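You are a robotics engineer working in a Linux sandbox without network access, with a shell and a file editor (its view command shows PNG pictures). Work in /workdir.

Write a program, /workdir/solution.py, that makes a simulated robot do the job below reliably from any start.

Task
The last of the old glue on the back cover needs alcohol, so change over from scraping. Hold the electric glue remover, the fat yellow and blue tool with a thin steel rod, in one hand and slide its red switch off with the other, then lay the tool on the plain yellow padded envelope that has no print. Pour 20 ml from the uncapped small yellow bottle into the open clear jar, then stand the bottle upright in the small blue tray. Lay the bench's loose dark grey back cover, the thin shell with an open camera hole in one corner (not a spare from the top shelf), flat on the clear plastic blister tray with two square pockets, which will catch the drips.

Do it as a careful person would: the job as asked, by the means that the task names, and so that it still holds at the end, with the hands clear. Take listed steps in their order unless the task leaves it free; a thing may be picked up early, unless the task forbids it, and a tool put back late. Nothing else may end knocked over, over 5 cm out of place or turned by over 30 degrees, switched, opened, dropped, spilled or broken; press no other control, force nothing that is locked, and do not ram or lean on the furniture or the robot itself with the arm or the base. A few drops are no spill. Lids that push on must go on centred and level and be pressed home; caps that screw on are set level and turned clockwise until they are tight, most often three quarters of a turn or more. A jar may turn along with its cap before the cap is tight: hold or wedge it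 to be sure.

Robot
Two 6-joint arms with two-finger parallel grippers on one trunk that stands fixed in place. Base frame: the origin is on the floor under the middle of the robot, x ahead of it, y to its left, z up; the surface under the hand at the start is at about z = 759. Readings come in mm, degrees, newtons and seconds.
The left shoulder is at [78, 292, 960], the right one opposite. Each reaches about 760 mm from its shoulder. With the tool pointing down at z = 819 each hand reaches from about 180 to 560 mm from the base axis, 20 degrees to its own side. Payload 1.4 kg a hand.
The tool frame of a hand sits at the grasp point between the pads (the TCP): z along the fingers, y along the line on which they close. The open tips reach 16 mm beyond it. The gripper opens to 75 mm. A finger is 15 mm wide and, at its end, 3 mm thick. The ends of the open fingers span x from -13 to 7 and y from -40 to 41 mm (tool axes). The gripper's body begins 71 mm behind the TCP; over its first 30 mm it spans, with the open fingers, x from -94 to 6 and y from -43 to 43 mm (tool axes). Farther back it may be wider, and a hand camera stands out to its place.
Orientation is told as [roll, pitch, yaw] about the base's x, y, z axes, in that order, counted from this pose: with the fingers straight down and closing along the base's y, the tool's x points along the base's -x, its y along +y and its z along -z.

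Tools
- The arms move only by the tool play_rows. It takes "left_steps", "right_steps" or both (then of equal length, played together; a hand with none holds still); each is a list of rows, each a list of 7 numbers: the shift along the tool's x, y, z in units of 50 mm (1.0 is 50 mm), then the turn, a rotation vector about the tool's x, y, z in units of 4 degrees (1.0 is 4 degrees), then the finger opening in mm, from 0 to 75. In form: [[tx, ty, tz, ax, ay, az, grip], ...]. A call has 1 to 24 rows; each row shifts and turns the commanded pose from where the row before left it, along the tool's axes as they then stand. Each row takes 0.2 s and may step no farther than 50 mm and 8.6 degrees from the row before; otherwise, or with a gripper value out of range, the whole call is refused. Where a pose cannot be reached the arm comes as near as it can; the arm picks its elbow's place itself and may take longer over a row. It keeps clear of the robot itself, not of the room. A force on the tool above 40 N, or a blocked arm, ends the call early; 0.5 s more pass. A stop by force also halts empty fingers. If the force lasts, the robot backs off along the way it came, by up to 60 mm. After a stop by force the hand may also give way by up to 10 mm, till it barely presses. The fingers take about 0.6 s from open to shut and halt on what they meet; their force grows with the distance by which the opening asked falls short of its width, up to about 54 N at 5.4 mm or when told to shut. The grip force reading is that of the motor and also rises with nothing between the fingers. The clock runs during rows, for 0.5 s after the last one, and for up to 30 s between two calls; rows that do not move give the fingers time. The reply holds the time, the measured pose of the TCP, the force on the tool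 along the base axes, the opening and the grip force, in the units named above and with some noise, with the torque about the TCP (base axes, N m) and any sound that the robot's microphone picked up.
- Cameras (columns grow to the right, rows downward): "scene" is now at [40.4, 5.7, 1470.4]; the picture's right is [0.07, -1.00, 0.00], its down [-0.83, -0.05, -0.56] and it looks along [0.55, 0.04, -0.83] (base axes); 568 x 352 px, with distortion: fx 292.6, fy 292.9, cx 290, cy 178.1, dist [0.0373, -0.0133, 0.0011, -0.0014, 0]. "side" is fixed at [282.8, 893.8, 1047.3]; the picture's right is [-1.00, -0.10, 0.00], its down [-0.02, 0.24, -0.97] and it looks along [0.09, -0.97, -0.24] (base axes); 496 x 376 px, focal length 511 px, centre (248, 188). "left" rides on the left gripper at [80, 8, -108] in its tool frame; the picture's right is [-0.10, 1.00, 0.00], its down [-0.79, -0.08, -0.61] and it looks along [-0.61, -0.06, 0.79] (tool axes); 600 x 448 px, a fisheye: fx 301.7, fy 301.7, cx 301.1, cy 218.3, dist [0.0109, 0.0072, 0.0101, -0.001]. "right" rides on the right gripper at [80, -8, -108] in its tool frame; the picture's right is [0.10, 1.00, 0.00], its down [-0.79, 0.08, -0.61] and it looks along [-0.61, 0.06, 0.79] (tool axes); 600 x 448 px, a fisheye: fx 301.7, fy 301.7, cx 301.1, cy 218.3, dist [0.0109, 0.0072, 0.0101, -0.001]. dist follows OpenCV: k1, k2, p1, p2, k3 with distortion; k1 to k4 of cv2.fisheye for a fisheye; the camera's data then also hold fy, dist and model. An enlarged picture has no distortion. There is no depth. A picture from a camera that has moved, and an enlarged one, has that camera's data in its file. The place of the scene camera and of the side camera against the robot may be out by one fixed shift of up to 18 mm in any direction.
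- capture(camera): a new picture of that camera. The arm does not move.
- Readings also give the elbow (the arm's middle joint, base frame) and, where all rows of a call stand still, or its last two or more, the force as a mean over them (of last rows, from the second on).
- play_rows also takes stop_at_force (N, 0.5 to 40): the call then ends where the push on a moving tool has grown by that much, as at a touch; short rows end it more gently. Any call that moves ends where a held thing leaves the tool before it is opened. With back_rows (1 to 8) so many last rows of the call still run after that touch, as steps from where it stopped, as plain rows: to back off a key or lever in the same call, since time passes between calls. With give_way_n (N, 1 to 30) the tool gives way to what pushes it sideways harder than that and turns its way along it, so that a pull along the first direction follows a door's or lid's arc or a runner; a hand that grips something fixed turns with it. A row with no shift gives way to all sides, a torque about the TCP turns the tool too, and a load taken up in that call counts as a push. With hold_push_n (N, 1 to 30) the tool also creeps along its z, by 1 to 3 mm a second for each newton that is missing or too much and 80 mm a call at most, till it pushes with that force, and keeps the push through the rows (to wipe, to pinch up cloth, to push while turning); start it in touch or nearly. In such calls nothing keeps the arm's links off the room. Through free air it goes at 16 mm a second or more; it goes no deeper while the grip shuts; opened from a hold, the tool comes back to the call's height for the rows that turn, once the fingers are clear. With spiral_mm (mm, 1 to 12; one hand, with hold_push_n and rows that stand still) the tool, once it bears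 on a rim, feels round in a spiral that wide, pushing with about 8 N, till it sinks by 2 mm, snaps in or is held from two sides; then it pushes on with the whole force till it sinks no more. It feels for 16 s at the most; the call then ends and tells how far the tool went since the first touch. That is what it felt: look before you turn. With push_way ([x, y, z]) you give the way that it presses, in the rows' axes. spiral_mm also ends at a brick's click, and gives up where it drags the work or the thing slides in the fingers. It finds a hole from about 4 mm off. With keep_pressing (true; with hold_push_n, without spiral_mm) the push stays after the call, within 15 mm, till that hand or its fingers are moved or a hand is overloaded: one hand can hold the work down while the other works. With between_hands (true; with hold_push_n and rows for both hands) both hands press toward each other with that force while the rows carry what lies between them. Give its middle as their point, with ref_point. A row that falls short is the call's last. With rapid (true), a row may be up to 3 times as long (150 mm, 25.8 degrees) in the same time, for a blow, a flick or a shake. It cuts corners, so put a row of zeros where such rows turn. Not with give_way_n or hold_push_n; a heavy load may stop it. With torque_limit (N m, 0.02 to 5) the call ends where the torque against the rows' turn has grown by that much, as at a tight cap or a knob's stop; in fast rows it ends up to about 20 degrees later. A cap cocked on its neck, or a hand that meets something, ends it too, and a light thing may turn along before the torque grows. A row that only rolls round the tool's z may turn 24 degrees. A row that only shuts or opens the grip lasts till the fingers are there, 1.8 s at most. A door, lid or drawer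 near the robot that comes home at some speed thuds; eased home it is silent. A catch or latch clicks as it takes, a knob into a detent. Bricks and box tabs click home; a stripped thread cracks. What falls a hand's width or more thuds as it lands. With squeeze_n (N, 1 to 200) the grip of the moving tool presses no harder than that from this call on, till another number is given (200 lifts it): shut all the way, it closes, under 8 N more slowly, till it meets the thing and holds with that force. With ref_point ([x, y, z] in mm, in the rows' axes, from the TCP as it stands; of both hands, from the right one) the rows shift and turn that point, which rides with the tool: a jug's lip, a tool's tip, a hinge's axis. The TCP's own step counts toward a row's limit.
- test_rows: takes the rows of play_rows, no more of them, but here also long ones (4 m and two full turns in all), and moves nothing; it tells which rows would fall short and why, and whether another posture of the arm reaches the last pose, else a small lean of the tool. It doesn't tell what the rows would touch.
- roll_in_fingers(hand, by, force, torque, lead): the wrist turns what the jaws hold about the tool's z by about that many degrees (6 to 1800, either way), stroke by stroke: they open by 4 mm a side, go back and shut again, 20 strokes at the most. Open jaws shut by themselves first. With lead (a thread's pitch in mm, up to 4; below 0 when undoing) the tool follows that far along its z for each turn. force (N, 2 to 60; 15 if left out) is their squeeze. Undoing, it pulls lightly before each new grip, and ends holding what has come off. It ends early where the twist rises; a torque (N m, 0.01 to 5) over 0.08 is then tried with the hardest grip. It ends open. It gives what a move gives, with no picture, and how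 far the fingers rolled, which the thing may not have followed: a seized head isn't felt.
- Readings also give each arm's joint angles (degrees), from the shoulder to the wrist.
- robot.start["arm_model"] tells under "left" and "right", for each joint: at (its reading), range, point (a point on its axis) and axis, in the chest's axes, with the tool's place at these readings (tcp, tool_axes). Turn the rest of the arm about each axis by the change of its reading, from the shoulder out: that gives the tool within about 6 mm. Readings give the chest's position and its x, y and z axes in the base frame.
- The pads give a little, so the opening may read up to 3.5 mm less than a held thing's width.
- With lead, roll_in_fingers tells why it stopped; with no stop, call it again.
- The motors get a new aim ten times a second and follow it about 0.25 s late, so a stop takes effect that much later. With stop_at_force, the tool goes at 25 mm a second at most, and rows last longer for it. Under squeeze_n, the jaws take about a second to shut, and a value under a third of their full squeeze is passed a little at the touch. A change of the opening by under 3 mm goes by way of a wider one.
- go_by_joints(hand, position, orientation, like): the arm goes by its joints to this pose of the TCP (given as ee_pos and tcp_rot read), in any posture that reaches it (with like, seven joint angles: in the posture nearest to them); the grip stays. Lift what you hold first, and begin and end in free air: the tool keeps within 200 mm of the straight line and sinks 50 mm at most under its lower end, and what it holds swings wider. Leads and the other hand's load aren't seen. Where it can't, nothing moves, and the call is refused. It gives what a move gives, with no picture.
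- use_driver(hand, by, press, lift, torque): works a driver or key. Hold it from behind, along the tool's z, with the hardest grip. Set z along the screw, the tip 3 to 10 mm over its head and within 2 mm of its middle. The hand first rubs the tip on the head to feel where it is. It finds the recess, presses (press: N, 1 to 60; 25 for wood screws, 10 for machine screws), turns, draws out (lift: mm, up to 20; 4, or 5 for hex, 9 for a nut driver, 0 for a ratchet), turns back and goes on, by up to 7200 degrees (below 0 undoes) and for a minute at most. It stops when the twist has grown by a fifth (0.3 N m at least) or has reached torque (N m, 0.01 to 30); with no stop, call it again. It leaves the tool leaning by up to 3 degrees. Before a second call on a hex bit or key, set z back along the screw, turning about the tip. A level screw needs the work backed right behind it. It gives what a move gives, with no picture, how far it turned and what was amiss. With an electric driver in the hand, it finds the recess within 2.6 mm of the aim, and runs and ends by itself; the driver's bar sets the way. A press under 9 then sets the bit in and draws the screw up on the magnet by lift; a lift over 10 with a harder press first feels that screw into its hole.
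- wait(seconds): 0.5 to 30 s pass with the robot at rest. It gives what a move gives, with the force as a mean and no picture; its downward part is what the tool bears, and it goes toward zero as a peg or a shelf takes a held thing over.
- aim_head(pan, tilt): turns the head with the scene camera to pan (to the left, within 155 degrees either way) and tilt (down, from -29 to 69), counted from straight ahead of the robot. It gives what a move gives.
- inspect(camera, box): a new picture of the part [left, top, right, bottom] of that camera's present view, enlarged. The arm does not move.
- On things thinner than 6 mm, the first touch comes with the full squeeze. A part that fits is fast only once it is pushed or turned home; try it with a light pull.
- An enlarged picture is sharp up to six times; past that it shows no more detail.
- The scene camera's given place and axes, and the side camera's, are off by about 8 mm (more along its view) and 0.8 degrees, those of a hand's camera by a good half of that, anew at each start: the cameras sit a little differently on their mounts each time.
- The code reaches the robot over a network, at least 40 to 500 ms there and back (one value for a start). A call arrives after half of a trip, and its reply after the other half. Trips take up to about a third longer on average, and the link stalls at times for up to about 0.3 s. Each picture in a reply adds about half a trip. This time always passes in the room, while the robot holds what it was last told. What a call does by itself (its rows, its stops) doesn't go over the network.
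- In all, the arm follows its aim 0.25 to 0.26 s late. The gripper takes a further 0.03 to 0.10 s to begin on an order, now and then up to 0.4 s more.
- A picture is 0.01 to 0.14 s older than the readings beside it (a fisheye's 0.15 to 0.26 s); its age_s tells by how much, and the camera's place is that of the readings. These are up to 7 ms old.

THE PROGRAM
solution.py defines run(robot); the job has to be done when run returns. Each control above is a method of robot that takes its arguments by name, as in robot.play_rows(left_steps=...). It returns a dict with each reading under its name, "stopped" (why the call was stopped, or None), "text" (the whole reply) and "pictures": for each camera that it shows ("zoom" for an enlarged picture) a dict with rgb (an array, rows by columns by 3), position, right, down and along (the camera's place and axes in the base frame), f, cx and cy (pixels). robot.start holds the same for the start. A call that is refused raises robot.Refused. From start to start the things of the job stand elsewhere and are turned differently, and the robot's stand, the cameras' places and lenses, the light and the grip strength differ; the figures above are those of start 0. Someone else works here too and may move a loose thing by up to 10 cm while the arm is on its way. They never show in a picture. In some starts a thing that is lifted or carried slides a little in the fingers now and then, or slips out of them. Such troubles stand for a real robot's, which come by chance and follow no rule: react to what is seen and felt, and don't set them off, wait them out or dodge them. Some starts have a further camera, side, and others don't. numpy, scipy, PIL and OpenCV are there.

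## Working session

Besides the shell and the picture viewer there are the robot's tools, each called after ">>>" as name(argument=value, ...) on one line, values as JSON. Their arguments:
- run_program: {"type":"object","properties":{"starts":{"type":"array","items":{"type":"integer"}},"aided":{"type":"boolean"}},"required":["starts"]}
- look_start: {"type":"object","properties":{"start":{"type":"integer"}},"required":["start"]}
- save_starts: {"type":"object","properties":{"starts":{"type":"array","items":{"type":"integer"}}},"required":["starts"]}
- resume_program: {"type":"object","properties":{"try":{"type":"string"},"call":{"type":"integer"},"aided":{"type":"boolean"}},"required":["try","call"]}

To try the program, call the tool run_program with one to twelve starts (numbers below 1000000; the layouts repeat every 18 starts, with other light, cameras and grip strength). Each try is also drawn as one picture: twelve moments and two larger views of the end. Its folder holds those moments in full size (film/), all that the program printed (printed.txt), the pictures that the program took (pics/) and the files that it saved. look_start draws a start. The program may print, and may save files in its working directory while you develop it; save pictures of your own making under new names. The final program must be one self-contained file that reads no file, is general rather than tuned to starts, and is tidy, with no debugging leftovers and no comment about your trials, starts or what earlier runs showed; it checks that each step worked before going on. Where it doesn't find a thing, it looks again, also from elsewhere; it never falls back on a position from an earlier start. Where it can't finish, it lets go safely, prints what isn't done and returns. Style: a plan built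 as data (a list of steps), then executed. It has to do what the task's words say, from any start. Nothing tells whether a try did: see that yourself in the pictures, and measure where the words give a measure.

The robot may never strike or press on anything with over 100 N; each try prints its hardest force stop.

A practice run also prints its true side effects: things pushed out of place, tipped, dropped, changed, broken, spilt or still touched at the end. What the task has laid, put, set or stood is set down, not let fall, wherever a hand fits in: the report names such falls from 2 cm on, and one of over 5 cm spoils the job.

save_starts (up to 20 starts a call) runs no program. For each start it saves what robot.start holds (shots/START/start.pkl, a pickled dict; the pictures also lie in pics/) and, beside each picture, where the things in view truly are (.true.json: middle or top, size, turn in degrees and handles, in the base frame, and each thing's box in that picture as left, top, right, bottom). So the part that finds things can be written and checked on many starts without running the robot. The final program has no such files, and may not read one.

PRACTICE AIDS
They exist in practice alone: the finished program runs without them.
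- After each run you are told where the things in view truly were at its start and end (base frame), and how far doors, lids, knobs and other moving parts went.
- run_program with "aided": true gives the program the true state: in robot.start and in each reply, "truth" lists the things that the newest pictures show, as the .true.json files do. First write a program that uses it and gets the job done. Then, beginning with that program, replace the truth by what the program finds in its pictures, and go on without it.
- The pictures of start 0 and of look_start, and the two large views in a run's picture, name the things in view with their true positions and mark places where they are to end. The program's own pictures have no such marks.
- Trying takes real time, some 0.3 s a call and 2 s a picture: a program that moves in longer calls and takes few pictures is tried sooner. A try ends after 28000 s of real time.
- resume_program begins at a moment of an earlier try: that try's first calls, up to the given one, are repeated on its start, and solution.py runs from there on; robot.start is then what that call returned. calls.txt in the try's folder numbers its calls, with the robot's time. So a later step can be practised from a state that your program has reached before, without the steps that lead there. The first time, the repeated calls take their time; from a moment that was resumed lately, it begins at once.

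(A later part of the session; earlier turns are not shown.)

View /workdir/runs/040_start129/film.png

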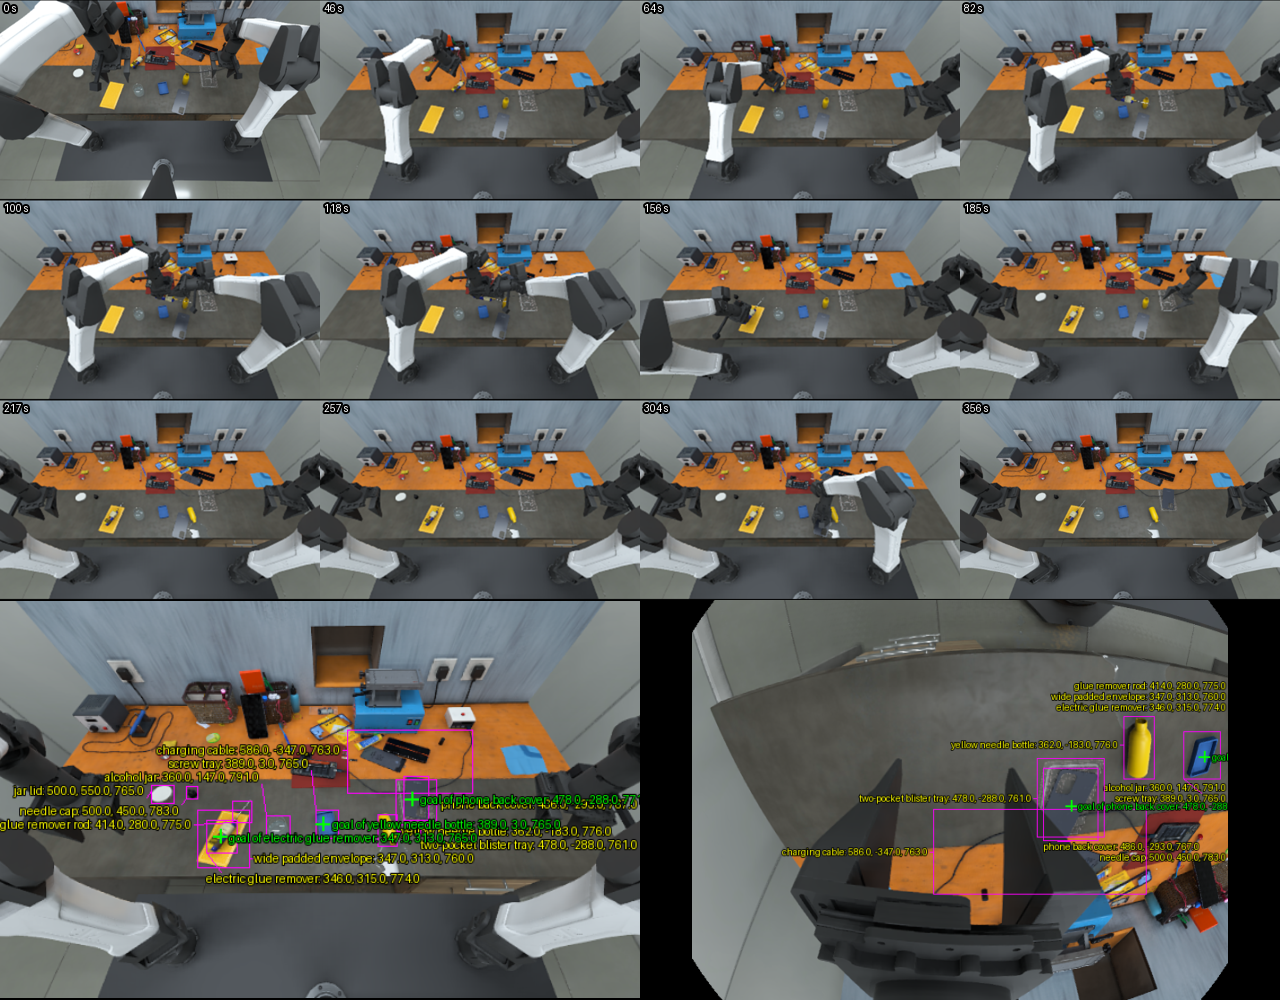

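View /workdir/runs/040_start137/film.png

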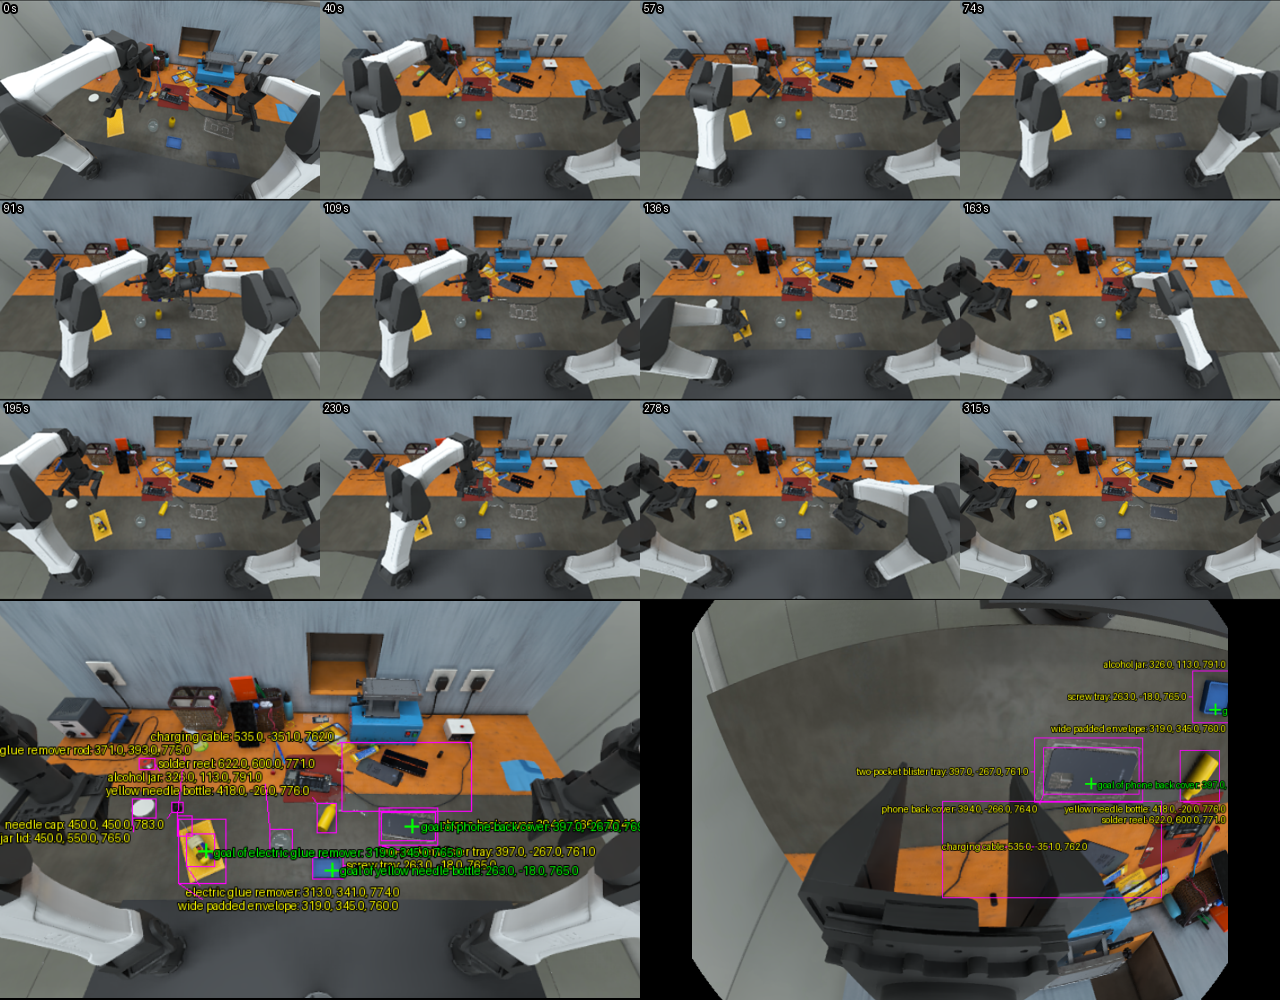

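```bash
cd /workdir/dev; wc -l a_geom.py b_arm.py c_vision.py d_shapes.py e_job.py f_plan.py dbg.py; cat mk.sh; cat dbg.py; cat a_geom.py b_arm.py
```

```text
   79 a_geom.py
  179 b_arm.py
  292 c_vision.py
   67 d_shapes.py
  667 e_job.py
   55 f_plan.py
   85 dbg.py
 1424 total
cd /workdir/dev; cat a_geom.py b_arm.py c_vision.py d_shapes.py e_job.py ${1:-f_plan.py} ${2-dbg.py} > ../solution.py; python -m pyflakes ../solution.py 2>/dev/null | grep -v redefinition; python -c "import ast;ast.parse(open('../solution.py').read())"

import sys, pickle, time, traceback, inspect as _i
np.set_printoptions(suppress=True,precision=1,linewidth=200)
LOG=[];TRUTH={};_F=open('log.txt','w');VIEWS=[];_T0=time.time()
def log(*a): print(len(LOG),*a,file=_F,flush=True)
_call=Link.call
def _logged(self,control,**a):
    r=_call(self,control,**a)
    LOG.append((control,a,{k:v for k,v in r.items() if k!='pictures'},{c:{k:v for k,v in p.items() if k!='rgb'} for c,p in r.get('pictures',{}).items()},dict((k,v) for k,v in self.reading.items() if k not in('pictures','truth','text','arm_model'))))
    extra=[l for l in r['text'].split('\n') if l.split(':')[0] not in r or l.startswith('sound')] if control=='play_rows' else []
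    if r['stopped'] or extra: log('  #',control,r['stopped'],extra)
    return r
Link.call=_logged
_follow=Arm.follow
def _f(a,path,opening=None,**o):
    ok=_follow(a,path,opening,**o);r=a.link.reading
    log('   mv',a.name[0],[f.function for f in _i.stack(0)[1:4] if f.function not in('move','w')][0],len(path),'at',place(a.pose),'lag',place(a.pose)-place(a.aim),turning(a.pose@inv(a.aim)),'F',r[a.name+'_contact_force'],'w',a.width,r[a.name+'_finger_force'],'t',r['t'])
    return ok
Arm.follow=_f
def _name(s): return next((k for k,v in [*SHAPES.items(),*(('tool%d'%r,t) for r,t in TOOL_SHAPES.items())] if v is s),'jar' if s.height==64 else 'fingers')
_merit=Shape.merit;_find=Shape.find;_in=[0]
def _save(s,view,P,m,guess=None):
    n=_name(s);im=np.ascontiguousarray((view.rgb[:,:,::-1]*255*(.6+.4*view.clear[...,None])).astype(np.uint8))
    for u in view.pixels(s.dots(P,view)[:,:3]): cv2.circle(im,tuple(int(x*8) for x in np.clip(u,-1e3,1e4)),7,(0,255,0),-1,cv2.LINE_AA,3)
    cv2.putText(im,'%s %.2f'%(n,m),(5,40),0,.7,(0,255,255),2);cv2.imwrite('v%03d_%s.jpg'%(len(LOG),n),im,[1,80])
    who=[f.function for f in _i.stack(0)[2:9] if f.function not in('match','<genexpr>','w','<lambda>')]
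    VIEWS.append(dict(n=len(LOG),name=n,pose=view.pose,focal=view.focal,centre=view.centre,P=P,m=m,guess=guess,who=who,gain=getattr(view,'gain',None),clear=cv2.imencode('.png',(view.clear*255).astype(np.uint8))[1]))
    log('see',n,who[0],'%.2f'%m,place(P),'tilt',P[:2,2]*57.3,'yaw %.1f'%heading(P),'' if guess is None else ('d',np.round(place(P)-place(guess),1).tolist()))
def _m(s,view,P):
    m=_merit(s,view,P)
    if not _in[0] and sys._getframe(1).f_code.co_name!='rank':_save(s,view,P,m)
    return m
def _fd(s,view,guess,*a,**k):
    _in[0]=1;P,m=_find(s,view,guess,*a,**k);_in[0]=0;_save(s,view,P,m,guess);return P,m
Shape.merit=_m;Shape.find=_fd
_view=Camera.view
def _v(c,*p):
    v=_view(c,*p);v.gain=c.gain;return v
Camera.view=_v
def _wrap(n):
    f=getattr(Job,n)
    def w(j,*a,**k):
        log('>>',n,[x if isinstance(x,(str,int,list)) else getattr(x,'name','') for x in a],'cpu %.0f wall %.0f'%(time.process_time(),time.time()-_T0))
        try: r=f(j,*a,**k)
        except Exception as e:
            log('!!',n,repr(e))
            if not isinstance(e,Trouble):log(traceback.format_exc())
            if n in('take','lay','switch_off','pour'):print(len(LOG),n,e)
            raise
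        if n=='check_hold' and j.held:G=inv(j.seat);log('   grip',place(G),'z',G[:3,2]*57.3,'y',G[:3,1]*57.3)
        return r
    setattr(Job,n,w)
for _n in('take','approach','lay','switch_off','pour','survey','check_hold','look','park','meter','sweep','roll_back','clear_away','prepare'):_wrap(_n)
PLAN=[s._replace(action=getattr(Job,s.action.__name__)) for s in PLAN]
_ss=Job.see_switch
def _s2(j,*a):
    t,s=_ss(j,*a);log('switch',str(s)[0],'tip',place(inv(t)@a[0].pose@shift(z=16)));return t,s
Job.see_switch=_s2
_ll=Job.lamp_lit
def _l3(j,p,t):
    r=_ll(j,p,t);log('lamp',str(r)[0],'tip',place(inv(t)@p.pose@shift(z=16)));return r
Job.lamp_lit=_l3
_low=Arm.lower
def _l2(a,*p):
    h=_low(a,*p);log('lowered %.1f'%h);return h
Arm.lower=_l2
_track=Gauge.track;_read=Gauge.read;_J=[]
def _tr(g,v):
    g.v=v;g.P=_track(g,v);return g.P
def _rd(g):
    j=_J[0]
    try:r=_read(g)
    except Trouble:log('gauge failed');raise
    v=g.v;VIEWS.append(dict(n=len(LOG),name='gauge',pose=v.pose,focal=v.focal,centre=v.centre,P=g.jar,m=g.level,gain=v.gain,clear=cv2.imencode('.png',(v.clear*255).astype(np.uint8))[1]))
    B=j.hand.pose@j.seat;j.last=r-np.median(j.first_volumes or [r]);log('gauge %.2f level %.2f sharp %.2f/%.2f'%(j.last,g.level,g.shape.sharpness(v,g.jar),g.sharpness),'tilt %.1f'%np.degrees(np.arccos(B[2,2])),'t',j.link.reading['t']);return r
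Gauge.track=_tr;Gauge.read=_rd
_init=Job.__init__
def _i2(j,r):_J.append(j);_init(j,r)
Job.__init__=_i2
_run=run
def run(robot):
    try:_run(robot)
    except Exception: print(traceback.format_exc()[-900:])
    finally:
        log('end cpu %.0f wall %.0f'%(time.process_time(),time.time()-_T0));pickle.dump(LOG,open('log.pkl','wb'));pickle.dump(VIEWS,open('views.pkl','wb'))
"""Change over from scraping to alcohol: switch the glue remover off and lay it away, pour, and lay the cover out.

Things are found by fitting their outlines and colours to the pictures, first with the scene camera and then with the
camera of the hand that goes for them. PLAN, at the end of the file, lists the steps.
"""
from collections import Counter, namedtuple
from itertools import product

import cv2
import numpy as np
from scipy.spatial import ConvexHull
from scipy.spatial.distance import cdist
from scipy.spatial.transform import Rotation

TABLE = 759.0


class Trouble(Exception):
    """A step cannot be finished."""


# ---------------------------------------------------------------- poses (4 x 4, mm and degrees)

def shift(x=0.0, y=0.0, z=0.0):
    pose = np.eye(4)
    pose[:3, 3] = x, y, z
    return pose


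def turn(x=0.0, y=0.0, z=0.0):
    pose = np.eye(4)
    pose[:3, :3] = cv2.Rodrigues(np.radians([x, y, z]))[0]
    return pose


def place(pose):
    return pose[..., :3, 3]


def turning(pose):
    return Rotation.from_matrix(pose[:3, :3]).as_rotvec(degrees=True)


def heading(pose):
    return np.degrees(np.arctan2(pose[1, 0], pose[0, 0]))


def carry(pose, points):
    return np.asarray(points, float) @ np.swapaxes(pose[..., :3, :3], -1, -2) + (
        place(pose) if pose.ndim == 2 else place(pose)[:, None])


def put(pose, point):
    """The same orientation at another place."""
    return shift(*(np.asarray(point) - place(pose))) @ pose


def upright(pose):
    return shift(*place(pose)) @ turn(z=heading(pose))


def unit(vectors):
    return vectors / (np.linalg.norm(vectors, axis=-1, keepdims=True) + 1e-9)


def straight(start, end, step=20.0, swing=6.0):
    """Poses along the straight way from start to end, without the start."""
    way, angle = place(end) - place(start), turning(inv(start) @ end)
    count = int(np.ceil(max(np.linalg.norm(way) / step, np.linalg.norm(angle) / swing, 1e-6)))
    return [shift(*way * k) @ start @ turn(*angle * k) for k in np.arange(1, count + 1) / count]


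def downward(yaw=0.0, lean=0.0):
    """Fingers down, leaning toward the yaw direction; a negative lean lifts the camera."""
    return turn(z=yaw) @ turn(y=-lean) @ DOWN


inv, norm = np.linalg.inv, np.linalg.norm
DOWN = np.diag([-1.0, 1.0, -1.0, 1.0])


# ---------------------------------------------------------------- arms

UPPER_ARM, FOREARM, CRANK, WRIST_LINK = 264.0, 252.2, 13.76, 74.0
WRIST = np.array([-44.0, 0.0, -166.4])      # where the last two joint axes meet, tool frame
LIMITS = np.array([(-80, -40, 26, -85, -76, -115), (80, 120, 168, 85, 76, 115)])
PLATFORM_FRONT, PLATFORM_TOP = 172.0, 872.0    # with the margin that the arms keep from it
DEEPEST = 28.0                              # how far below its expected height a surface is felt for
FINGER = np.array([(5, 16, 3), (-6, 16, 3), (-20, -3, 6), (-35, -22, 9), (-48, -35, 16), (-60, -45, 20),
                   (-77, -52, 25), (-94, -55, 26), (-94, -68, 26), (-44, -68, 26), (6, -68, 26),
                   (6, -55, 26), (6, -38, 17), (6, -18, 8), (6, 0, 5)], float)    # x, z, thickness


def hand_spheres(opening, side):
    """The gripper as rows of x, y, z, radius in the tool frame."""
    rows = [(x, s * (opening / 2 + t * outer), z, 0) for x, z, t in FINGER for s in (-1, 1) for outer in (0, 1)]
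    rows += [(x, y, z, 0) for x in (6, -19, -44, -69, -94) for y in (-43, -21, 0, 21, 43) for z in (-72, -90)]
    rows += [(-44, 0, -105, 31), (-44, 0, -135, 31), (-44, 0, -166, 42), (-84, 0, -100, 16),
             (80, 8 * side, -108, 18), (50, 6 * side, -110, 8), (20, 4 * side, -112, 8)]
    return np.array(rows, float)


class Arm:
    def __init__(self, link, name):
        self.link, self.name = link, name
        self.side = 1 if name == "left" else -1
        self.shoulder = np.array(link.reading["chest position"]) + [60, 300 * self.side, 0]
        self.bias = np.eye(4)                # the hand's true turn against its reading, as the camera shows it
        self.aim = self.pose
        self.opening = 75.0

    @property
    def pose(self):
        reading = self.link.reading
        roll, pitch, yaw = reading[self.name + "_tcp_rot"]
        return shift(*reading[self.name + "_ee_pos"]) @ turn(z=yaw) @ turn(y=pitch) @ turn(x=roll) @ DOWN @ self.bias

    @property
    def width(self):
        return self.link.reading[self.name + "_gripper_width"]

    @property
    def squeeze(self):
        return self.link.reading[self.name + "_finger_force"]

    def level_by(self, seen):
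        """Correct the hand's tilt by a thing that is known to stand level; returns the thing's corrected pose."""
        before = self.pose
        correction = inv(before) @ put(turn(*np.degrees(np.cross(seen[:3, 2], [0, 0, 1]))) @ before, place(before))
        self.bias, self.aim = self.bias @ correction, self.aim @ correction
        return upright(self.pose @ inv(before) @ seen)

    def joints(self, poses):
        """Joint angles with the elbow up: azimuth, shoulder, elbow, wrist pitch, wrist swing, roll."""
        poses = poses @ inv(self.bias)
        x, z = poses[..., :3, 0], poses[..., :3, 2]
        way = place(poses) + poses[..., :3, :3] @ WRIST - self.shoulder
        out = unit(way * [1, 1, 0])
        across = np.cross([0, 0, 1], out)
        pitch = np.arctan2((z * out).sum(-1), z[..., 2]) % (2 * np.pi)
        swing = np.arcsin(np.clip((z * across).sum(-1), -1, 1))
        plain = np.cos(pitch)[..., None] * out - np.sin(pitch)[..., None] * [0, 0, 1]
        roll = np.arctan2((np.cross(plain, x) * z).sum(-1), (plain * x).sum(-1))
        reach = (way * out).sum(-1) - 20 - WRIST_LINK * np.sin(pitch)
        rise = way[..., 2] - WRIST_LINK * np.cos(pitch)
        bend = np.arccos(np.clip((reach ** 2 + rise ** 2 - UPPER_ARM ** 2 - FOREARM ** 2)
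                                 / (2 * UPPER_ARM * FOREARM), -1, 1))
        bent = bend.clip(min=np.radians(LIMITS[0, 2] - CRANK))      # the others allow for an elbow at its limit
        upper = np.arctan2(reach, rise) - np.arctan2(FOREARM * np.sin(bent), UPPER_ARM + FOREARM * np.cos(bent))
        angles = np.arctan2(out[..., 1], out[..., 0]), upper, bend, pitch - upper - bent, swing, roll
        return np.degrees(np.stack(angles, -1)) + [0, 0, CRANK, -CRANK, 0, 0]

    def forward(self, q):
        pose = shift(*self.shoulder) @ turn(z=q[0]) @ shift(x=20) @ turn(y=q[1]) @ shift(z=UPPER_ARM)
        pose = pose @ turn(y=q[2] - CRANK) @ shift(z=FOREARM) @ turn(y=q[3] + CRANK) @ shift(z=WRIST_LINK)
        return pose @ turn(x=-q[4]) @ turn(z=q[5]) @ shift(*-WRIST) @ self.bias

    def slack(self, poses):
        """Degrees left to the nearest joint limit; those of a nearly straight elbow give little reach."""
        q = self.joints(np.asarray(poses))
        return np.minimum((q - LIMITS[0]) * [1, 1, 0.5, 1, 1, 1], LIMITS[1] - q).min(-1)

    def spheres(self, poses, own):
        """Centres (poses x n x 3) and radii: the hand's own, the wrist's motor, the elbow's bulge, the forearm (5)."""
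        q = np.radians(self.joints(poses))
        out = np.stack([np.cos(q[:, 0]), np.sin(q[:, 0]), 0 * q[:, 0]], -1)

        def along(angle, length, above=0):
            sin, cos = np.sin(angle)[:, None], np.cos(angle)[:, None]
            return (length * sin - above * cos) * out + (length * cos + above * sin) * [0, 0, 1]
        elbow, fore = self.shoulder + 20 * out + along(q[:, 1], UPPER_ARM), q[:, 1] + q[:, 2] - np.radians(CRANK)
        links = [along(fore, FOREARM) + along(q[:, 1:4].sum(1), WRIST_LINK, 66), along(fore, 32, 50)]
        links = elbow[:, None] + np.stack(links + [along(fore, k * FOREARM / 4) for k in range(5)], 1)
        return np.concatenate([carry(poses, own[:, :3]), links], 1), np.r_[own[:, 3], 38, 78, 55, 50, 47, 45, 50]

    def body_gaps(self, spheres):
        """For each pose of the spheres, the least gap from hand and load to the robot's platform or the upper arm."""
        centres, radii, upper = spheres[0][:, :-7], spheres[1][:-7], spheres[0][:, -5:-4] - self.shoulder
        platform = np.maximum(centres[..., 0] - PLATFORM_FRONT, centres[..., 2] - PLATFORM_TOP)
        share = ((centres - self.shoulder) * upper).sum(-1, keepdims=True) / (upper ** 2).sum(-1, keepdims=True)
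        beside = norm(centres - self.shoulder - share.clip(0, 1) * upper, axis=-1) - 73
        return (np.minimum(platform, beside) - radii).min(1)

    def arc(self, start, end, step):
        """Poses along the way by joints from start to end, without the start."""
        first, last = np.clip(self.joints(np.array([start, end])), *LIMITS)
        count = int(max(norm(place(end) - place(start)) / step, abs(last - first).max() / step * 5)) + 1
        return [self.forward(first + (last - first) * k / count) for k in range(1, count + 1)]

    def follow(self, path, opening=None, **options):
        """Play the poses, one a row. Returns False where the arm was stopped or fell short."""
        if opening is not None:
            self.opening = float(opening)
        path = [pose for before, after in zip([self.aim, *path], path) for pose in straight(before, after, 48, 8.4)]
        for first in range(0, len(path), 24):
            rows = []
            for pose in path[first:first + 24]:
                step, self.aim = self.bias @ inv(self.aim) @ pose @ inv(self.bias), pose
                rows.append([*map(float, place(step) / 50), *map(float, turning(step) / 4), self.opening])
            reply = self.link.call("play_rows", **{self.name + "_steps": rows}, **options)
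            lag = inv(self.aim) @ self.pose         # short rows can fall short without a word
            if reply["stopped"] or "short" in reply["text"] or norm(turning(lag)) > 7 or norm(place(lag)) > 45:
                self.aim = self.pose
                return False
        return True

    def move(self, goal, step=20.0, **options):
        return self.follow(straight(self.aim, goal, step, step / 3), **options)

    def grip(self, opening, **options):
        self.follow([self.aim] * 3, opening, **options)

    def toward(self, goal, share):
        """The aim that takes the hand this share of the way from where it reads to the goal."""
        gap, angle = place(goal) - place(self.pose), turning(goal @ inv(self.pose))
        return put(turn(*share * angle) @ self.aim, place(self.aim) + share * gap)

    def settle(self, goal, within=1.5, step=15.0, tries=6):
        """Go to the goal and take out what the soft joints leave between it and the reading."""
        for _ in range(tries):
            if norm(place(goal) - place(self.pose)) < within and norm(turning(goal @ inv(self.pose))) < 0.6 * within:
                break
            if not self.move(self.toward(goal, 0.9), step) or norm(place(self.aim) - place(self.pose)) > 22:
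                break
        return norm(place(goal) - place(self.pose)) < 3 * within + 2

    def lower(self, goal, press=4.0, deepest=DEEPEST):
        """Sink in short steps until the hand rests on something; returns how far above the goal that is.

        It rests when so many mm of asked way are lost. Sticking joints lose some too, so it takes more at the
        outset and high above the goal.
        """
        height, lost, moving = self.pose[2, 3] - goal[2, 3], 0.0, False
        for _ in range(40):
            if height < -deepest or lost >= (press + np.clip(0.7 * (height - 3), 0, 15) if moving else 22):
                break
            step, aim = np.clip(height / 2.5, 2.0, 10.0), self.toward(goal, 0.6 * (height > 3))
            if not self.move(shift(z=self.aim[2, 3] - aim[2, 3] - step) @ aim, 6):
                break
            sunk = height - (self.pose[2, 3] - goal[2, 3])
            height, moving = height - sunk, moving or sunk > 0.6 * step
            lost = lost + step - sunk if sunk < 0.4 * step else 0.0
        return height


class Link:
    """The robot and its newest readings."""

    def __init__(self, robot):
        self.robot, self.reading = robot, dict(robot.start)

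    def call(self, control, **arguments):
        try:
            reply = getattr(self.robot, control)(**arguments)
        except self.robot.Refused as refusal:
            raise Trouble(f"{control} was refused: {refusal}")
        self.reading.update(reply)
        return reply
```

```bash
cd /workdir/dev; sed -n 1,400p e_job.py
```

```text
# ---------------------------------------------------------------- how each thing is handled

ROUND = [turn(z=yaw) for yaw in range(0, 360, 10)]
OBSTACLES = ("jar", "bottle", "tray", "cap", "tool")
GENTLE, FIRM = 15, 200      # squeeze in N; a thing that slips from a firm grip is shot away
Grip = namedtuple("Grip", "pose width opening near flaw")
GRIPS = {   # the TCP's pose in the thing's frame, width held, opening before, height of the last look, demerit
    "tool": [Grip(shift(-28, 0, 20) @ downward(0, lean), 35, 52, 28, rank / 40)
             for rank, lean in enumerate((35, 30, 25, 40, 20, 45))],
    "bottle": [Grip(shift(z=53) @ downward(0, -33), 35, 75, 35, 0)],
    "cover": [Grip(shift(x, 51) @ downward(yaw, lean) @ shift(z=-16), width, width + 20, 22, flaw + abs(lean) / 150)
              for x, width, flaw in ((17, 38, 0), (-33.5, 6, 0.5))      # the strips on either side of the camera hole
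              for lean in (0, 12, -12, 24, -24) for yaw in (90, -90)],
}
Support = namedtuple("Support", "rests leeway")
SUPPORTS = {    # the poses in which a thing may lie on it, best first; how far off the middle (x, y) it may end
    "envelope": Support([turn(z=way + skew) @ shift(-12, 0, 3) for skew in (0, 15, -15) for way in (90, -90)],
                        (25, 50)),
    "tray": Support([shift(z=2) @ pose for pose in ROUND], (21, 9)),
    "blister": Support([turn(z=way + skew) @ shift(z=4) for skew in (0, 10, -10) for way in (0, 180)], (16, 20)),
}
SWITCH_FRONT, SWITCH_BACK, SWITCH_TRAVEL = 4.0, -4.0, 6.0       # along the glue remover, while it is on
LAMP = (-36.5, 0, 25)
POURS = [(way, spin) for spin in (40, -40, 25, -25, 0) for way in range(0, 360, 15)]
POUR_TILTS = (0, 45, 70, 95)
MOUTH = np.array([0.0, 0.0, 95.0])      # of the bottle
SWELL = 0.6                             # ml by which the stirred surface reads too high while the stream runs
GUSH = 2.0                              # ml that come at once when the stream starts afresh


def pouring(way, spin, tilt):
    """The bottle's pose in the jar's frame, tilted with its lip so far short of the middle as the stream carries."""
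    lip = SHAPES["jar"].height + np.interp(tilt, (0, 30, 45, 60, 85), (125, 100, 72, 46, 24))
    return turn(z=way) @ shift(-13, 0, lip) @ turn(y=tilt) @ shift(-9) @ shift(*-MOUTH) @ turn(z=180 + spin)


def halfway(vantage, goal):
    """A pose on the way down from the vantage to the goal."""
    return shift(*0.55 * (place(vantage) - place(goal))[:2], 68) @ goal


def gaps_between(first, second):
    """For each pose of the first set of spheres, the least gap to any pose of the second."""
    (centres, radii), (others, sizes) = first, second
    gaps = cdist(centres.reshape(-1, 3), others.reshape(-1, 3)) - np.tile(sizes, len(others))
    return (gaps.min(1).reshape(len(centres), -1) - radii).min(1)


# ---------------------------------------------------------------- moving and looking

class Bench:
    """Knows where the things are, finds them, and moves the hands among them."""

    def __init__(self, robot):
        self.link = Link(robot)
        self.arms = [Arm(self.link, name) for name in ("left", "right")]
        self.cameras = {arm: Camera(self.link, arm.name, robot.start["pictures"][arm.name], arm) for arm in self.arms}
        self.scene = None
        self.things, self.shapes = {}, dict(SHAPES)     # by name: its pose, and what it looks like at present
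        self.missing, self.upset = set(), set()         # names of what was searched for in vain, or may have rolled
        self.held = self.hand = None                    # what is held, and by which arm
        self.grip = self.seat = None                    # how it is held, and its pose in the tool frame

    def other(self, arm):
        return self.arms[arm is self.arms[0]]

    def bulk(self, arm, opened=False):
        """The hand and what it holds, as rows of x, y, z, radius in the tool frame; opened, as when it lets go."""
        if arm is not self.hand:
            return hand_spheres(arm.opening, arm.side)
        points = carry(self.seat, SHAPES[self.held].bulk)
        hand = hand_spheres(self.grip.opening if opened else self.grip.width, arm.side)
        return np.vstack([hand, np.c_[points, np.zeros(len(points))]])

    def gaps(self, name, spheres):
        """For each pose of the spheres, the least gap to the thing."""
        (centres, radii), foot = spheres, place(self.things[name])
        out = norm(centres[..., :2] - foot[:2], axis=-1) - self.shapes[name].radius
        up = centres[..., 2] - foot[2] - self.shapes[name].height
        return (np.where((out > 0) & (up > 0), np.hypot(out, up), np.maximum(out, up)) - radii).min(1)

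    def room(self, arm, spheres, spare=None):
        """For each pose of the arm's spheres, the least gap to the things; one to the robot itself counts double."""
        names = set(OBSTACLES) & set(self.things) - {spare, self.held}
        return np.min([2 * arm.body_gaps(spheres)] + [self.gaps(name, spheres) for name in names], 0)

    def ease(self, arm, ways, spare=None, opened=False):
        """For each way (a row of poses): 1 if it is well within reach and clear of things, below 0 if it is not."""
        poses = np.reshape(ways, (-1, 4, 4))
        room = self.room(arm, arm.spheres(poses, self.bulk(arm, opened)), spare)
        return np.minimum(arm.slack(poses) / 12, room / 30).reshape(len(ways), -1).min(1).clip(max=1)

    def access(self, arm, goals, name):
        """The ease of coming down on each of the goals at the thing."""
        return self.ease(arm, [[goal, shift(z=50) @ goal] for goal in goals], name, opened=True)

    def among_best(self, arm, goal, goals, name):
        ease = self.access(arm, [goal, *goals], name)
        return ease[0] > min(ease.max() - 0.2, 0.7)

    def choose(self, arm, goals, name):
        """The index of the best goal at the thing; of many, one that leaves the wrist near its middle."""
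        cost = abs(arm.joints(np.array(goals))[:, 3:]).max(1) if len(goals) > 12 else 20 * np.arange(len(goals))
        return (self.access(arm, goals, name) - cost / 1000).argmax()

    def check_way(self, arm, goal, name):
        if self.access(arm, [goal], name)[0] < -0.2:
            raise Trouble(f"there is no clear way to the {name} within reach")

    def clearance(self, arm, poses):
        """For each pose of the hand, the room that it has from the things, the bench, the body and the other arm."""
        other, spheres = self.other(arm), arm.spheres(np.array(poses), self.bulk(arm))
        beside = gaps_between(spheres, other.spheres(other.pose[None], self.bulk(other)))
        above = (spheres[0][..., 2] - spheres[1]).min(1) - TABLE
        return np.min([self.room(arm, spheres), above, 1.5 * (beside - 18)], 0)

    def route(self, arm, goal):
        """Up (and out or aside, if the robot's body or the other arm is near), across, and down to the goal."""
        own, step, routes = self.bulk(arm), 25 if arm is self.hand else 40, []
        heights = (130, 170, 210, 90, 0) if norm(place(goal) - place(arm.aim)) > 90 else (0, 130)
        for (out, aside), height in product(((0, 0), (70, 0), (0, 70), (40, 130)), heights):
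            rises = [TABLE + height - (carry(pose, own[:, :3])[:, 2] - own[:, 3]).min() for pose in (arm.aim, goal)]
            tops = [shift(out, aside * arm.side, max(rise, 0)) @ pose for rise, pose in zip(rises, (arm.aim, goal))]
            stops = [arm.aim] + [top for top, end in zip(tops, (arm.aim, goal)) if not np.allclose(top, end)] + [goal]
            route = [pose for start, end in zip(stops, stops[1:]) for pose in arm.arc(start, end, step)]
            routes.append((min(self.clearance(arm, route).min(), 30) - (out + aside) / 20, route))
            if routes[-1][0] >= 30:
                break
        return max(routes, key=lambda item: item[0])[1]

    def travel(self, arm, goal):
        """Go to the goal; where the arm is stopped, back off to where there is more room and try once more."""
        for _ in range(2):
            if arm.follow(self.route(arm, goal)):
                return
            if arm is self.hand:
                self.check_hold()
            retreats = [shift(*way) @ arm.aim for way in product((0, -40, 40), (0, -40, 40), (10, 40))]
            arm.move(retreats[np.minimum(self.clearance(arm, retreats), 6 * arm.slack(retreats)).argmax()])
        raise Trouble(f"the {arm.name} arm was stopped on its way")

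    def park(self, *arms):
        for arm in arms:
            goal = shift(260, 470 * arm.side, 985) @ downward(10 * arm.side)
            if norm(place(goal) - place(arm.aim)) > 20:
                self.travel(arm, goal)

    def blockers(self, arm, load=True):
        """What hides a part of the hand camera's picture, as groups of points in the tool frame."""
        fingers = hand_spheres(arm.width, arm.side)[:4 * len(FINGER), :3]
        groups = [fingers[fingers[:, 1] * s > 0] for s in (-1, 1)]
        groups.append(np.array([(x, y, -70) for x in (6, -94) for y in (-43, 43)], float))
        return groups + ([carry(self.seat, SHAPES[self.held].points)] if load and arm is self.hand else [])

    def view(self, arm, points, margin, load=True):
        view = self.cameras[arm].view(points, margin)
        for group in self.blockers(arm, load):
            view.hide(carry(arm.pose, group))
        return view

    def outline(self, name):
        return carry(self.things[name], self.shapes[name].points)

    def prepare(self):
        """Move the hands out of the picture, find where their cameras sit by the fingers, and find the things."""
        self.park(*self.arms)
        for arm, camera in self.cameras.items():
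            shape, view = fingertips(arm.width), camera.view(carry(arm.pose, area(130, 130, 0)))
            seen = max((shape.fit(view, arm.pose @ shift(*offset), (6, 6, 6, 0.4, 0.4, 0.4))
                        for offset in product((-8, 0, 8), repeat=3)), key=lambda pose: shape.rank(view, pose))
            if shape.merit(view, seen) > 0.75:
                camera.seat = inv(seen) @ camera.pose
        self.link.call("aim_head", pan=0, tilt=58)
        self.scene = Camera(self.link, "scene", self.link.call("capture", camera="scene")["pictures"]["scene"])
        self.scene.view(area(200, 700, TABLE, 380))
        self.survey(list(SHAPES), least=0.5)

    def match(self, name, view, *search, floor):
        """The thing's best pose in the view, its merit and its shape; an upset glue remover may lie any way up."""
        shapes = TOOL_SHAPES.values() if name == "tool" and name in self.upset else [self.shapes[name]]
        return max(((*shape.find(view, *search, floor=floor), shape) for shape in shapes), key=lambda item: item[1])

    def survey(self, names, least):
        """Look for the things on the whole bench with the scene camera."""
        view = stitched([self.scene.view(area(330, 390, TABLE, x, y)) for x in (310, 620) for y in (-340, 20, 380)])
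        for name in SHAPES:
            if name in names:
                middle = shift(450, 30, TABLE)
                pose, merit, shape = self.match(name, view, middle, (320, 500), 180, (0,), floor=(TABLE, 120))
                if merit > least:
                    self.things[name], self.shapes[name] = view.at_height(pose, TABLE), shape
            if name in ("envelope", "tool") and name in self.things and name != self.held:
                view.hide(self.outline(name))

    def sweep(self, name):
        """Look for the thing on the whole bench with the cameras of the free hands."""
        for arm in (arm for arm in self.arms if arm is not self.hand):
            self.park(self.other(arm))
            for x, y in ((330, 330), (480, 330), (480, 80), (330, 80)):
                self.travel(arm, shift(x, y * arm.side, 990) @ downward(0, -15))
                self.things[name] = shift(x, y * arm.side, TABLE)
                if self.spot(arm, name, 170, least=0.75):
                    return self.park(arm)
                del self.things[name]
        self.missing.add(name)

    def need(self, *names):
        """Search for those of the things whose place is not known."""
        for name in names:
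            if name not in self.things and name not in self.missing:
                self.park(*self.arms)
                self.survey([name], least=0.62)
                if name not in self.things:
                    self.sweep(name)
            if name not in self.things:
                raise Trouble(f"the {name} is not to be seen")

    def spot(self, arm, name, reach, swing=180, least=0.65, behind=None):
        """Look for the thing from where the hand is, and note where it stands.

        A thing that is partly behind another one does not show its height and tilt well, so these are kept.
        """
        view = self.view(arm, self.outline(name), reach)
        if behind not in (None, self.held):
            view.hide(self.outline(behind))
        floor = (self.things[name][2, 3], 30) if behind else (TABLE, 60)
        pose, merit, shape = self.match(name, view, self.things[name], reach, swing, floor=floor)
        if merit < least or pose[2, 2] < 0.95 or abs(pose[2, 3] - TABLE) > 45:
            return False
        if behind and merit < 0.9:
            pose = view.at_height(pose, floor[0])
        elif merit > 0.75 and not behind:
            pose = arm.level_by(pose)
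        self.things[name], self.shapes[name] = upright(pose), shape
        if merit > 0.85:
            self.upset.discard(name)
        return True

    def vantages(self, arm, name, goal):
        """Poses above the goal from which the hand's camera sees the whole thing at a slant, best first."""
        back, aside, camera = unit(goal[:3, 0] * [1, 1, 0]), goal[:3, 1], self.cameras[arm]
        poses = np.array([shift(*x * back + y * aside + [0, 0, up]) @ goal @ turn(y=nod)
                          for up in (90, 130) for nod in (0, -20, 20) for x in (0, 50, -50, 100)
                          for y in (0, 60, -60, 110, -110, 160, -160)])
        seen = camera.share_seen(poses, self.outline(name), self.blockers(arm)).clip(max=0.92)
        slant = norm(unit(place(poses @ camera.seat) - place(self.things[name]))[:, :2], axis=1).clip(max=0.35)
        lowest = arm.spheres(poses, self.bulk(arm))[0][..., 2].min(1)
        far = norm(place(poses) - place(goal), axis=1) + 200 * norm(poses[:, :3, 2] - goal[:3, 2], axis=1)
        ways_down = [[halfway(pose, goal)] for pose in poses]
        ease = np.minimum(self.ease(arm, poses[:, None]), self.ease(arm, ways_down, name)).clip(max=0.7)
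        score = 3 * seen + 1.5 * slant + 2 * ease + ramp(lowest - TABLE, 0, 110) - far / 600
        return poses[np.argsort(-score)]

    def look(self, arm, name, goal):
        """Find the thing with the hand's camera: nearby, farther around, then from elsewhere.

        Where the hand will come near the jar, the jar's place is measured too.
        """
        vantages = self.vantages(arm, name, goal)
        elsewhere = vantages[norm(place(vantages) - place(vantages[0]), axis=1) > 70]
        for vantage in (vantages[0], elsewhere[0]):
            self.travel(arm, vantage)
            if self.spot(arm, name, 45) or self.spot(arm, name, 130):
                hand = arm.spheres(goal[None], self.bulk(arm))
                if name != "jar" and "jar" in self.things and self.gaps("jar", hand)[0] < 90:
                    self.spot(arm, "jar", 60, least=0.7, behind=name)
                return
        del self.things[name]
        self.upset.add(name)
        raise Trouble(f"the {name} is not where it was seen")

    def check_hold(self):
        """Measure how the held thing sits in the fingers; raises where it has left them."""
        arm, name, shape = self.hand, self.held, SHAPES[self.held]
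        guess = arm.pose @ self.seat
        if not 0.4 * self.grip.width < arm.width < self.grip.width + 12 or arm.squeeze < GENTLE / 3:
            self.things[name] = put(upright(guess), [*place(guess)[:2], TABLE])
            self.held = self.hand = None
            self.upset.add(name)
            arm.grip(75)
            raise Trouble(f"the {name} is not in the hand")
        if name == "bottle":    # seen from its mouth, before the fingers; only the outline's size tells how far it is
            view, depths = self.cameras[arm].view(carry(guess, shape.points), 15), (-10, 0, 10)
        else:
            view, depths = self.view(arm, carry(guess, shape.points), 15, load=False), (0,)
        ray = unit(place(guess) - place(view.pose))
        fits = [shape.fit(view, shift(*ray * depth) @ guess, (4, 4, 4, 5, 5, 5)) for depth in depths]
        if max(shape.rank(view, pose) for pose in fits) < 1.1:
            fits.append(shape.find(view, guess, 25, 20)[0])
        pose = max(fits, key=lambda pose: shape.rank(view, pose))
        if shape.merit(view, pose) > 0.6:
            self.seat = inv(arm.pose) @ pose


class Gauge:
    """Reads the level in the jar from the side, through the camera of a hand at rest."""
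    shape, arc = jar_shape(front_arc(28.05, 3)), dotted(front_arc(JAR_RADIUS, 0))

    def __init__(self, camera, jar):
        eye = place(inv(jar) @ camera.pose)
        self.camera, self.jar = camera, jar @ turn(z=np.degrees(np.arctan2(eye[1], eye[0])))
        self.level = FIRST_LEVEL
        self.jar, self.sharpness = self.search(self.view())

    def view(self):
        return self.camera.view(carry(self.jar, self.shape.points), 10)

    def search(self, view):
        """The jar's best pose and its sharpness; the double wall allows near misses, so there are many starts."""
        ray = place(self.jar) - place(view.pose)
        fits = [self.shape.fit(view, shift(*ray * depth) @ self.jar @ shift(0, y, z), (30, 30, 20, 3, 3, 0.1), 1.5)
                for depth in (-0.04, 0, 0.04) for y in (-1, 1) for z in (-2, 0, 2)]
        return max(((pose, self.shape.sharpness(view, pose)) for pose in fits), key=lambda item: item[1])

    def track(self, view):
        """Follow the jar as the hand creeps. The pouring hand may hide its rim, so only a far better fit ousts it."""
        jar = self.shape.fit(view, self.jar, (1, 1, 1, 0.2, 0.2, 0.1), 1.0)
        sharpness = self.shape.sharpness(view, jar)
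        if sharpness < max(0.85 * self.sharpness, 0.34):
            fresh, self.sharpness = self.search(view)
            if self.sharpness > 1.2 * sharpness:
                return fresh
        return jar

    def read(self):
        """The volume in ml up to the clearest level line on the jar's near wall."""
        for _ in range(3):
            view = self.view()
            jar, heights = self.track(view), np.arange(self.level - 2.5, 54, 0.1)
            dots = np.vstack([self.arc + [0, 0, z, 0, 0, 0] for z in heights])
            strength = view.profiles(np.c_[carry(jar, dots[:, :3]), dots[:, 3:] @ jar[:3, :3].T], np.zeros(1))[0]
            strength = strength.reshape(len(heights), -1).mean(1)
            if strength.max() > 0.3 and self.shape.sharpness(view, jar) > 0.25:
                top = (strength - 0.85 * strength.max()).clip(min=0) * (abs(heights - heights[strength.argmax()]) < 0.7)
                self.jar, self.level = jar, top @ heights / top.sum()
                return np.pi * JAR_RADIUS ** 2 * self.level / 1000
        raise Trouble("the level in the jar cannot be read")


# ---------------------------------------------------------------- the steps

class Job(Bench):
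    def __init__(self, robot):
        super().__init__(robot)
        self.tried = Counter()          # how often each grip of each thing, and each way to pour, was tried
        self.first_volumes = []         # read in the jar before any pouring

    def stances(self, name):
        """The poses that the thing may be taken to have: a round one has many."""
        return self.things[name] @ np.array(ROUND[:1] if SHAPES[name].turns else ROUND)

    def like(self, name, expected):
        """The thing's pose; if it is round, turned as expected."""
        return self.things[name] if SHAPES[name].turns else put(expected, place(self.things[name]))

    def grip_merits(self, name, target):
        """For each arm and grip: how well the thing can be taken and used with it, even if it nods in the fingers."""
        uses = [[[shift(z=up) @ pose for up in (0, 50)] for pose in poses]
                for poses in (self.stances(name), [self.things[target] @ rest for rest in SUPPORTS[target].rests])]
        if name == "bottle":
            uses.append([[self.things["jar"] @ pouring(*pour, tilt) for tilt in POUR_TILTS] for pour in POURS])
        merits = {}
        for (index, grip), arm in product(enumerate(GRIPS[name]), self.arms):
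            ease = [np.mean([self.ease(arm, np.array(ways) @ grip.pose @ turn(y=nod), name) for nod in (-7, 0, 7)], 0)
                    .max() for ways in uses]
            merits[arm, index] = min(ease) + sum(ease) / 4 - grip.flaw - 0.3 * self.tried[name, arm, index]
        return merits

    def approach(self, name, target):
        """Choose arm and grip, and look at the thing from above. Returns them with the thing's pose."""
        for _ in range(6):
            merits = self.grip_merits(name, target)
            arm, index = max(merits, key=merits.get)
            self.park(self.other(arm))
            arm.opening, grip = GRIPS[name][index].opening, GRIPS[name][index].pose
            expected = self.stances(name)[self.choose(arm, self.stances(name) @ grip, name)]
            self.look(arm, name, expected @ grip)
            found, merits = inv(expected) @ self.like(name, expected), self.grip_merits(name, target)
            if self.shapes[name] is not SHAPES[name]:
                self.roll_back(arm, grip)
            elif (norm(place(found)) < 45 and abs(heading(found)) < 20
                  and merits[arm, index] > max(merits.values()) - 0.4
                  and self.among_best(arm, expected @ found @ grip, self.stances(name) @ grip, name)):
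                self.tried[name, arm, index] += 1
                self.check_way(arm, expected @ found @ grip, name)
                return arm, GRIPS[name][index], expected
        raise Trouble(f"the {name} does not lie ready to be taken")

    def take(self, name, target):
        """Pick the thing up so that it can later be set down on the target."""
        self.need(name, target, *["jar"] * (name == "bottle"))
        arm, grip, stance = self.approach(name, target)
        for up, reach in ((70, 25), (grip.near, 12)):
            for _ in range(3):
                stance = self.like(name, stance)
                arm.settle(shift(z=up) @ stance @ grip.pose, 2.5, 25)
                if not (self.spot(arm, name, reach, 10) or up > grip.near and self.spot(arm, name, 110, 20)):
                    raise Trouble(f"the {name} is no longer where it was seen")
```

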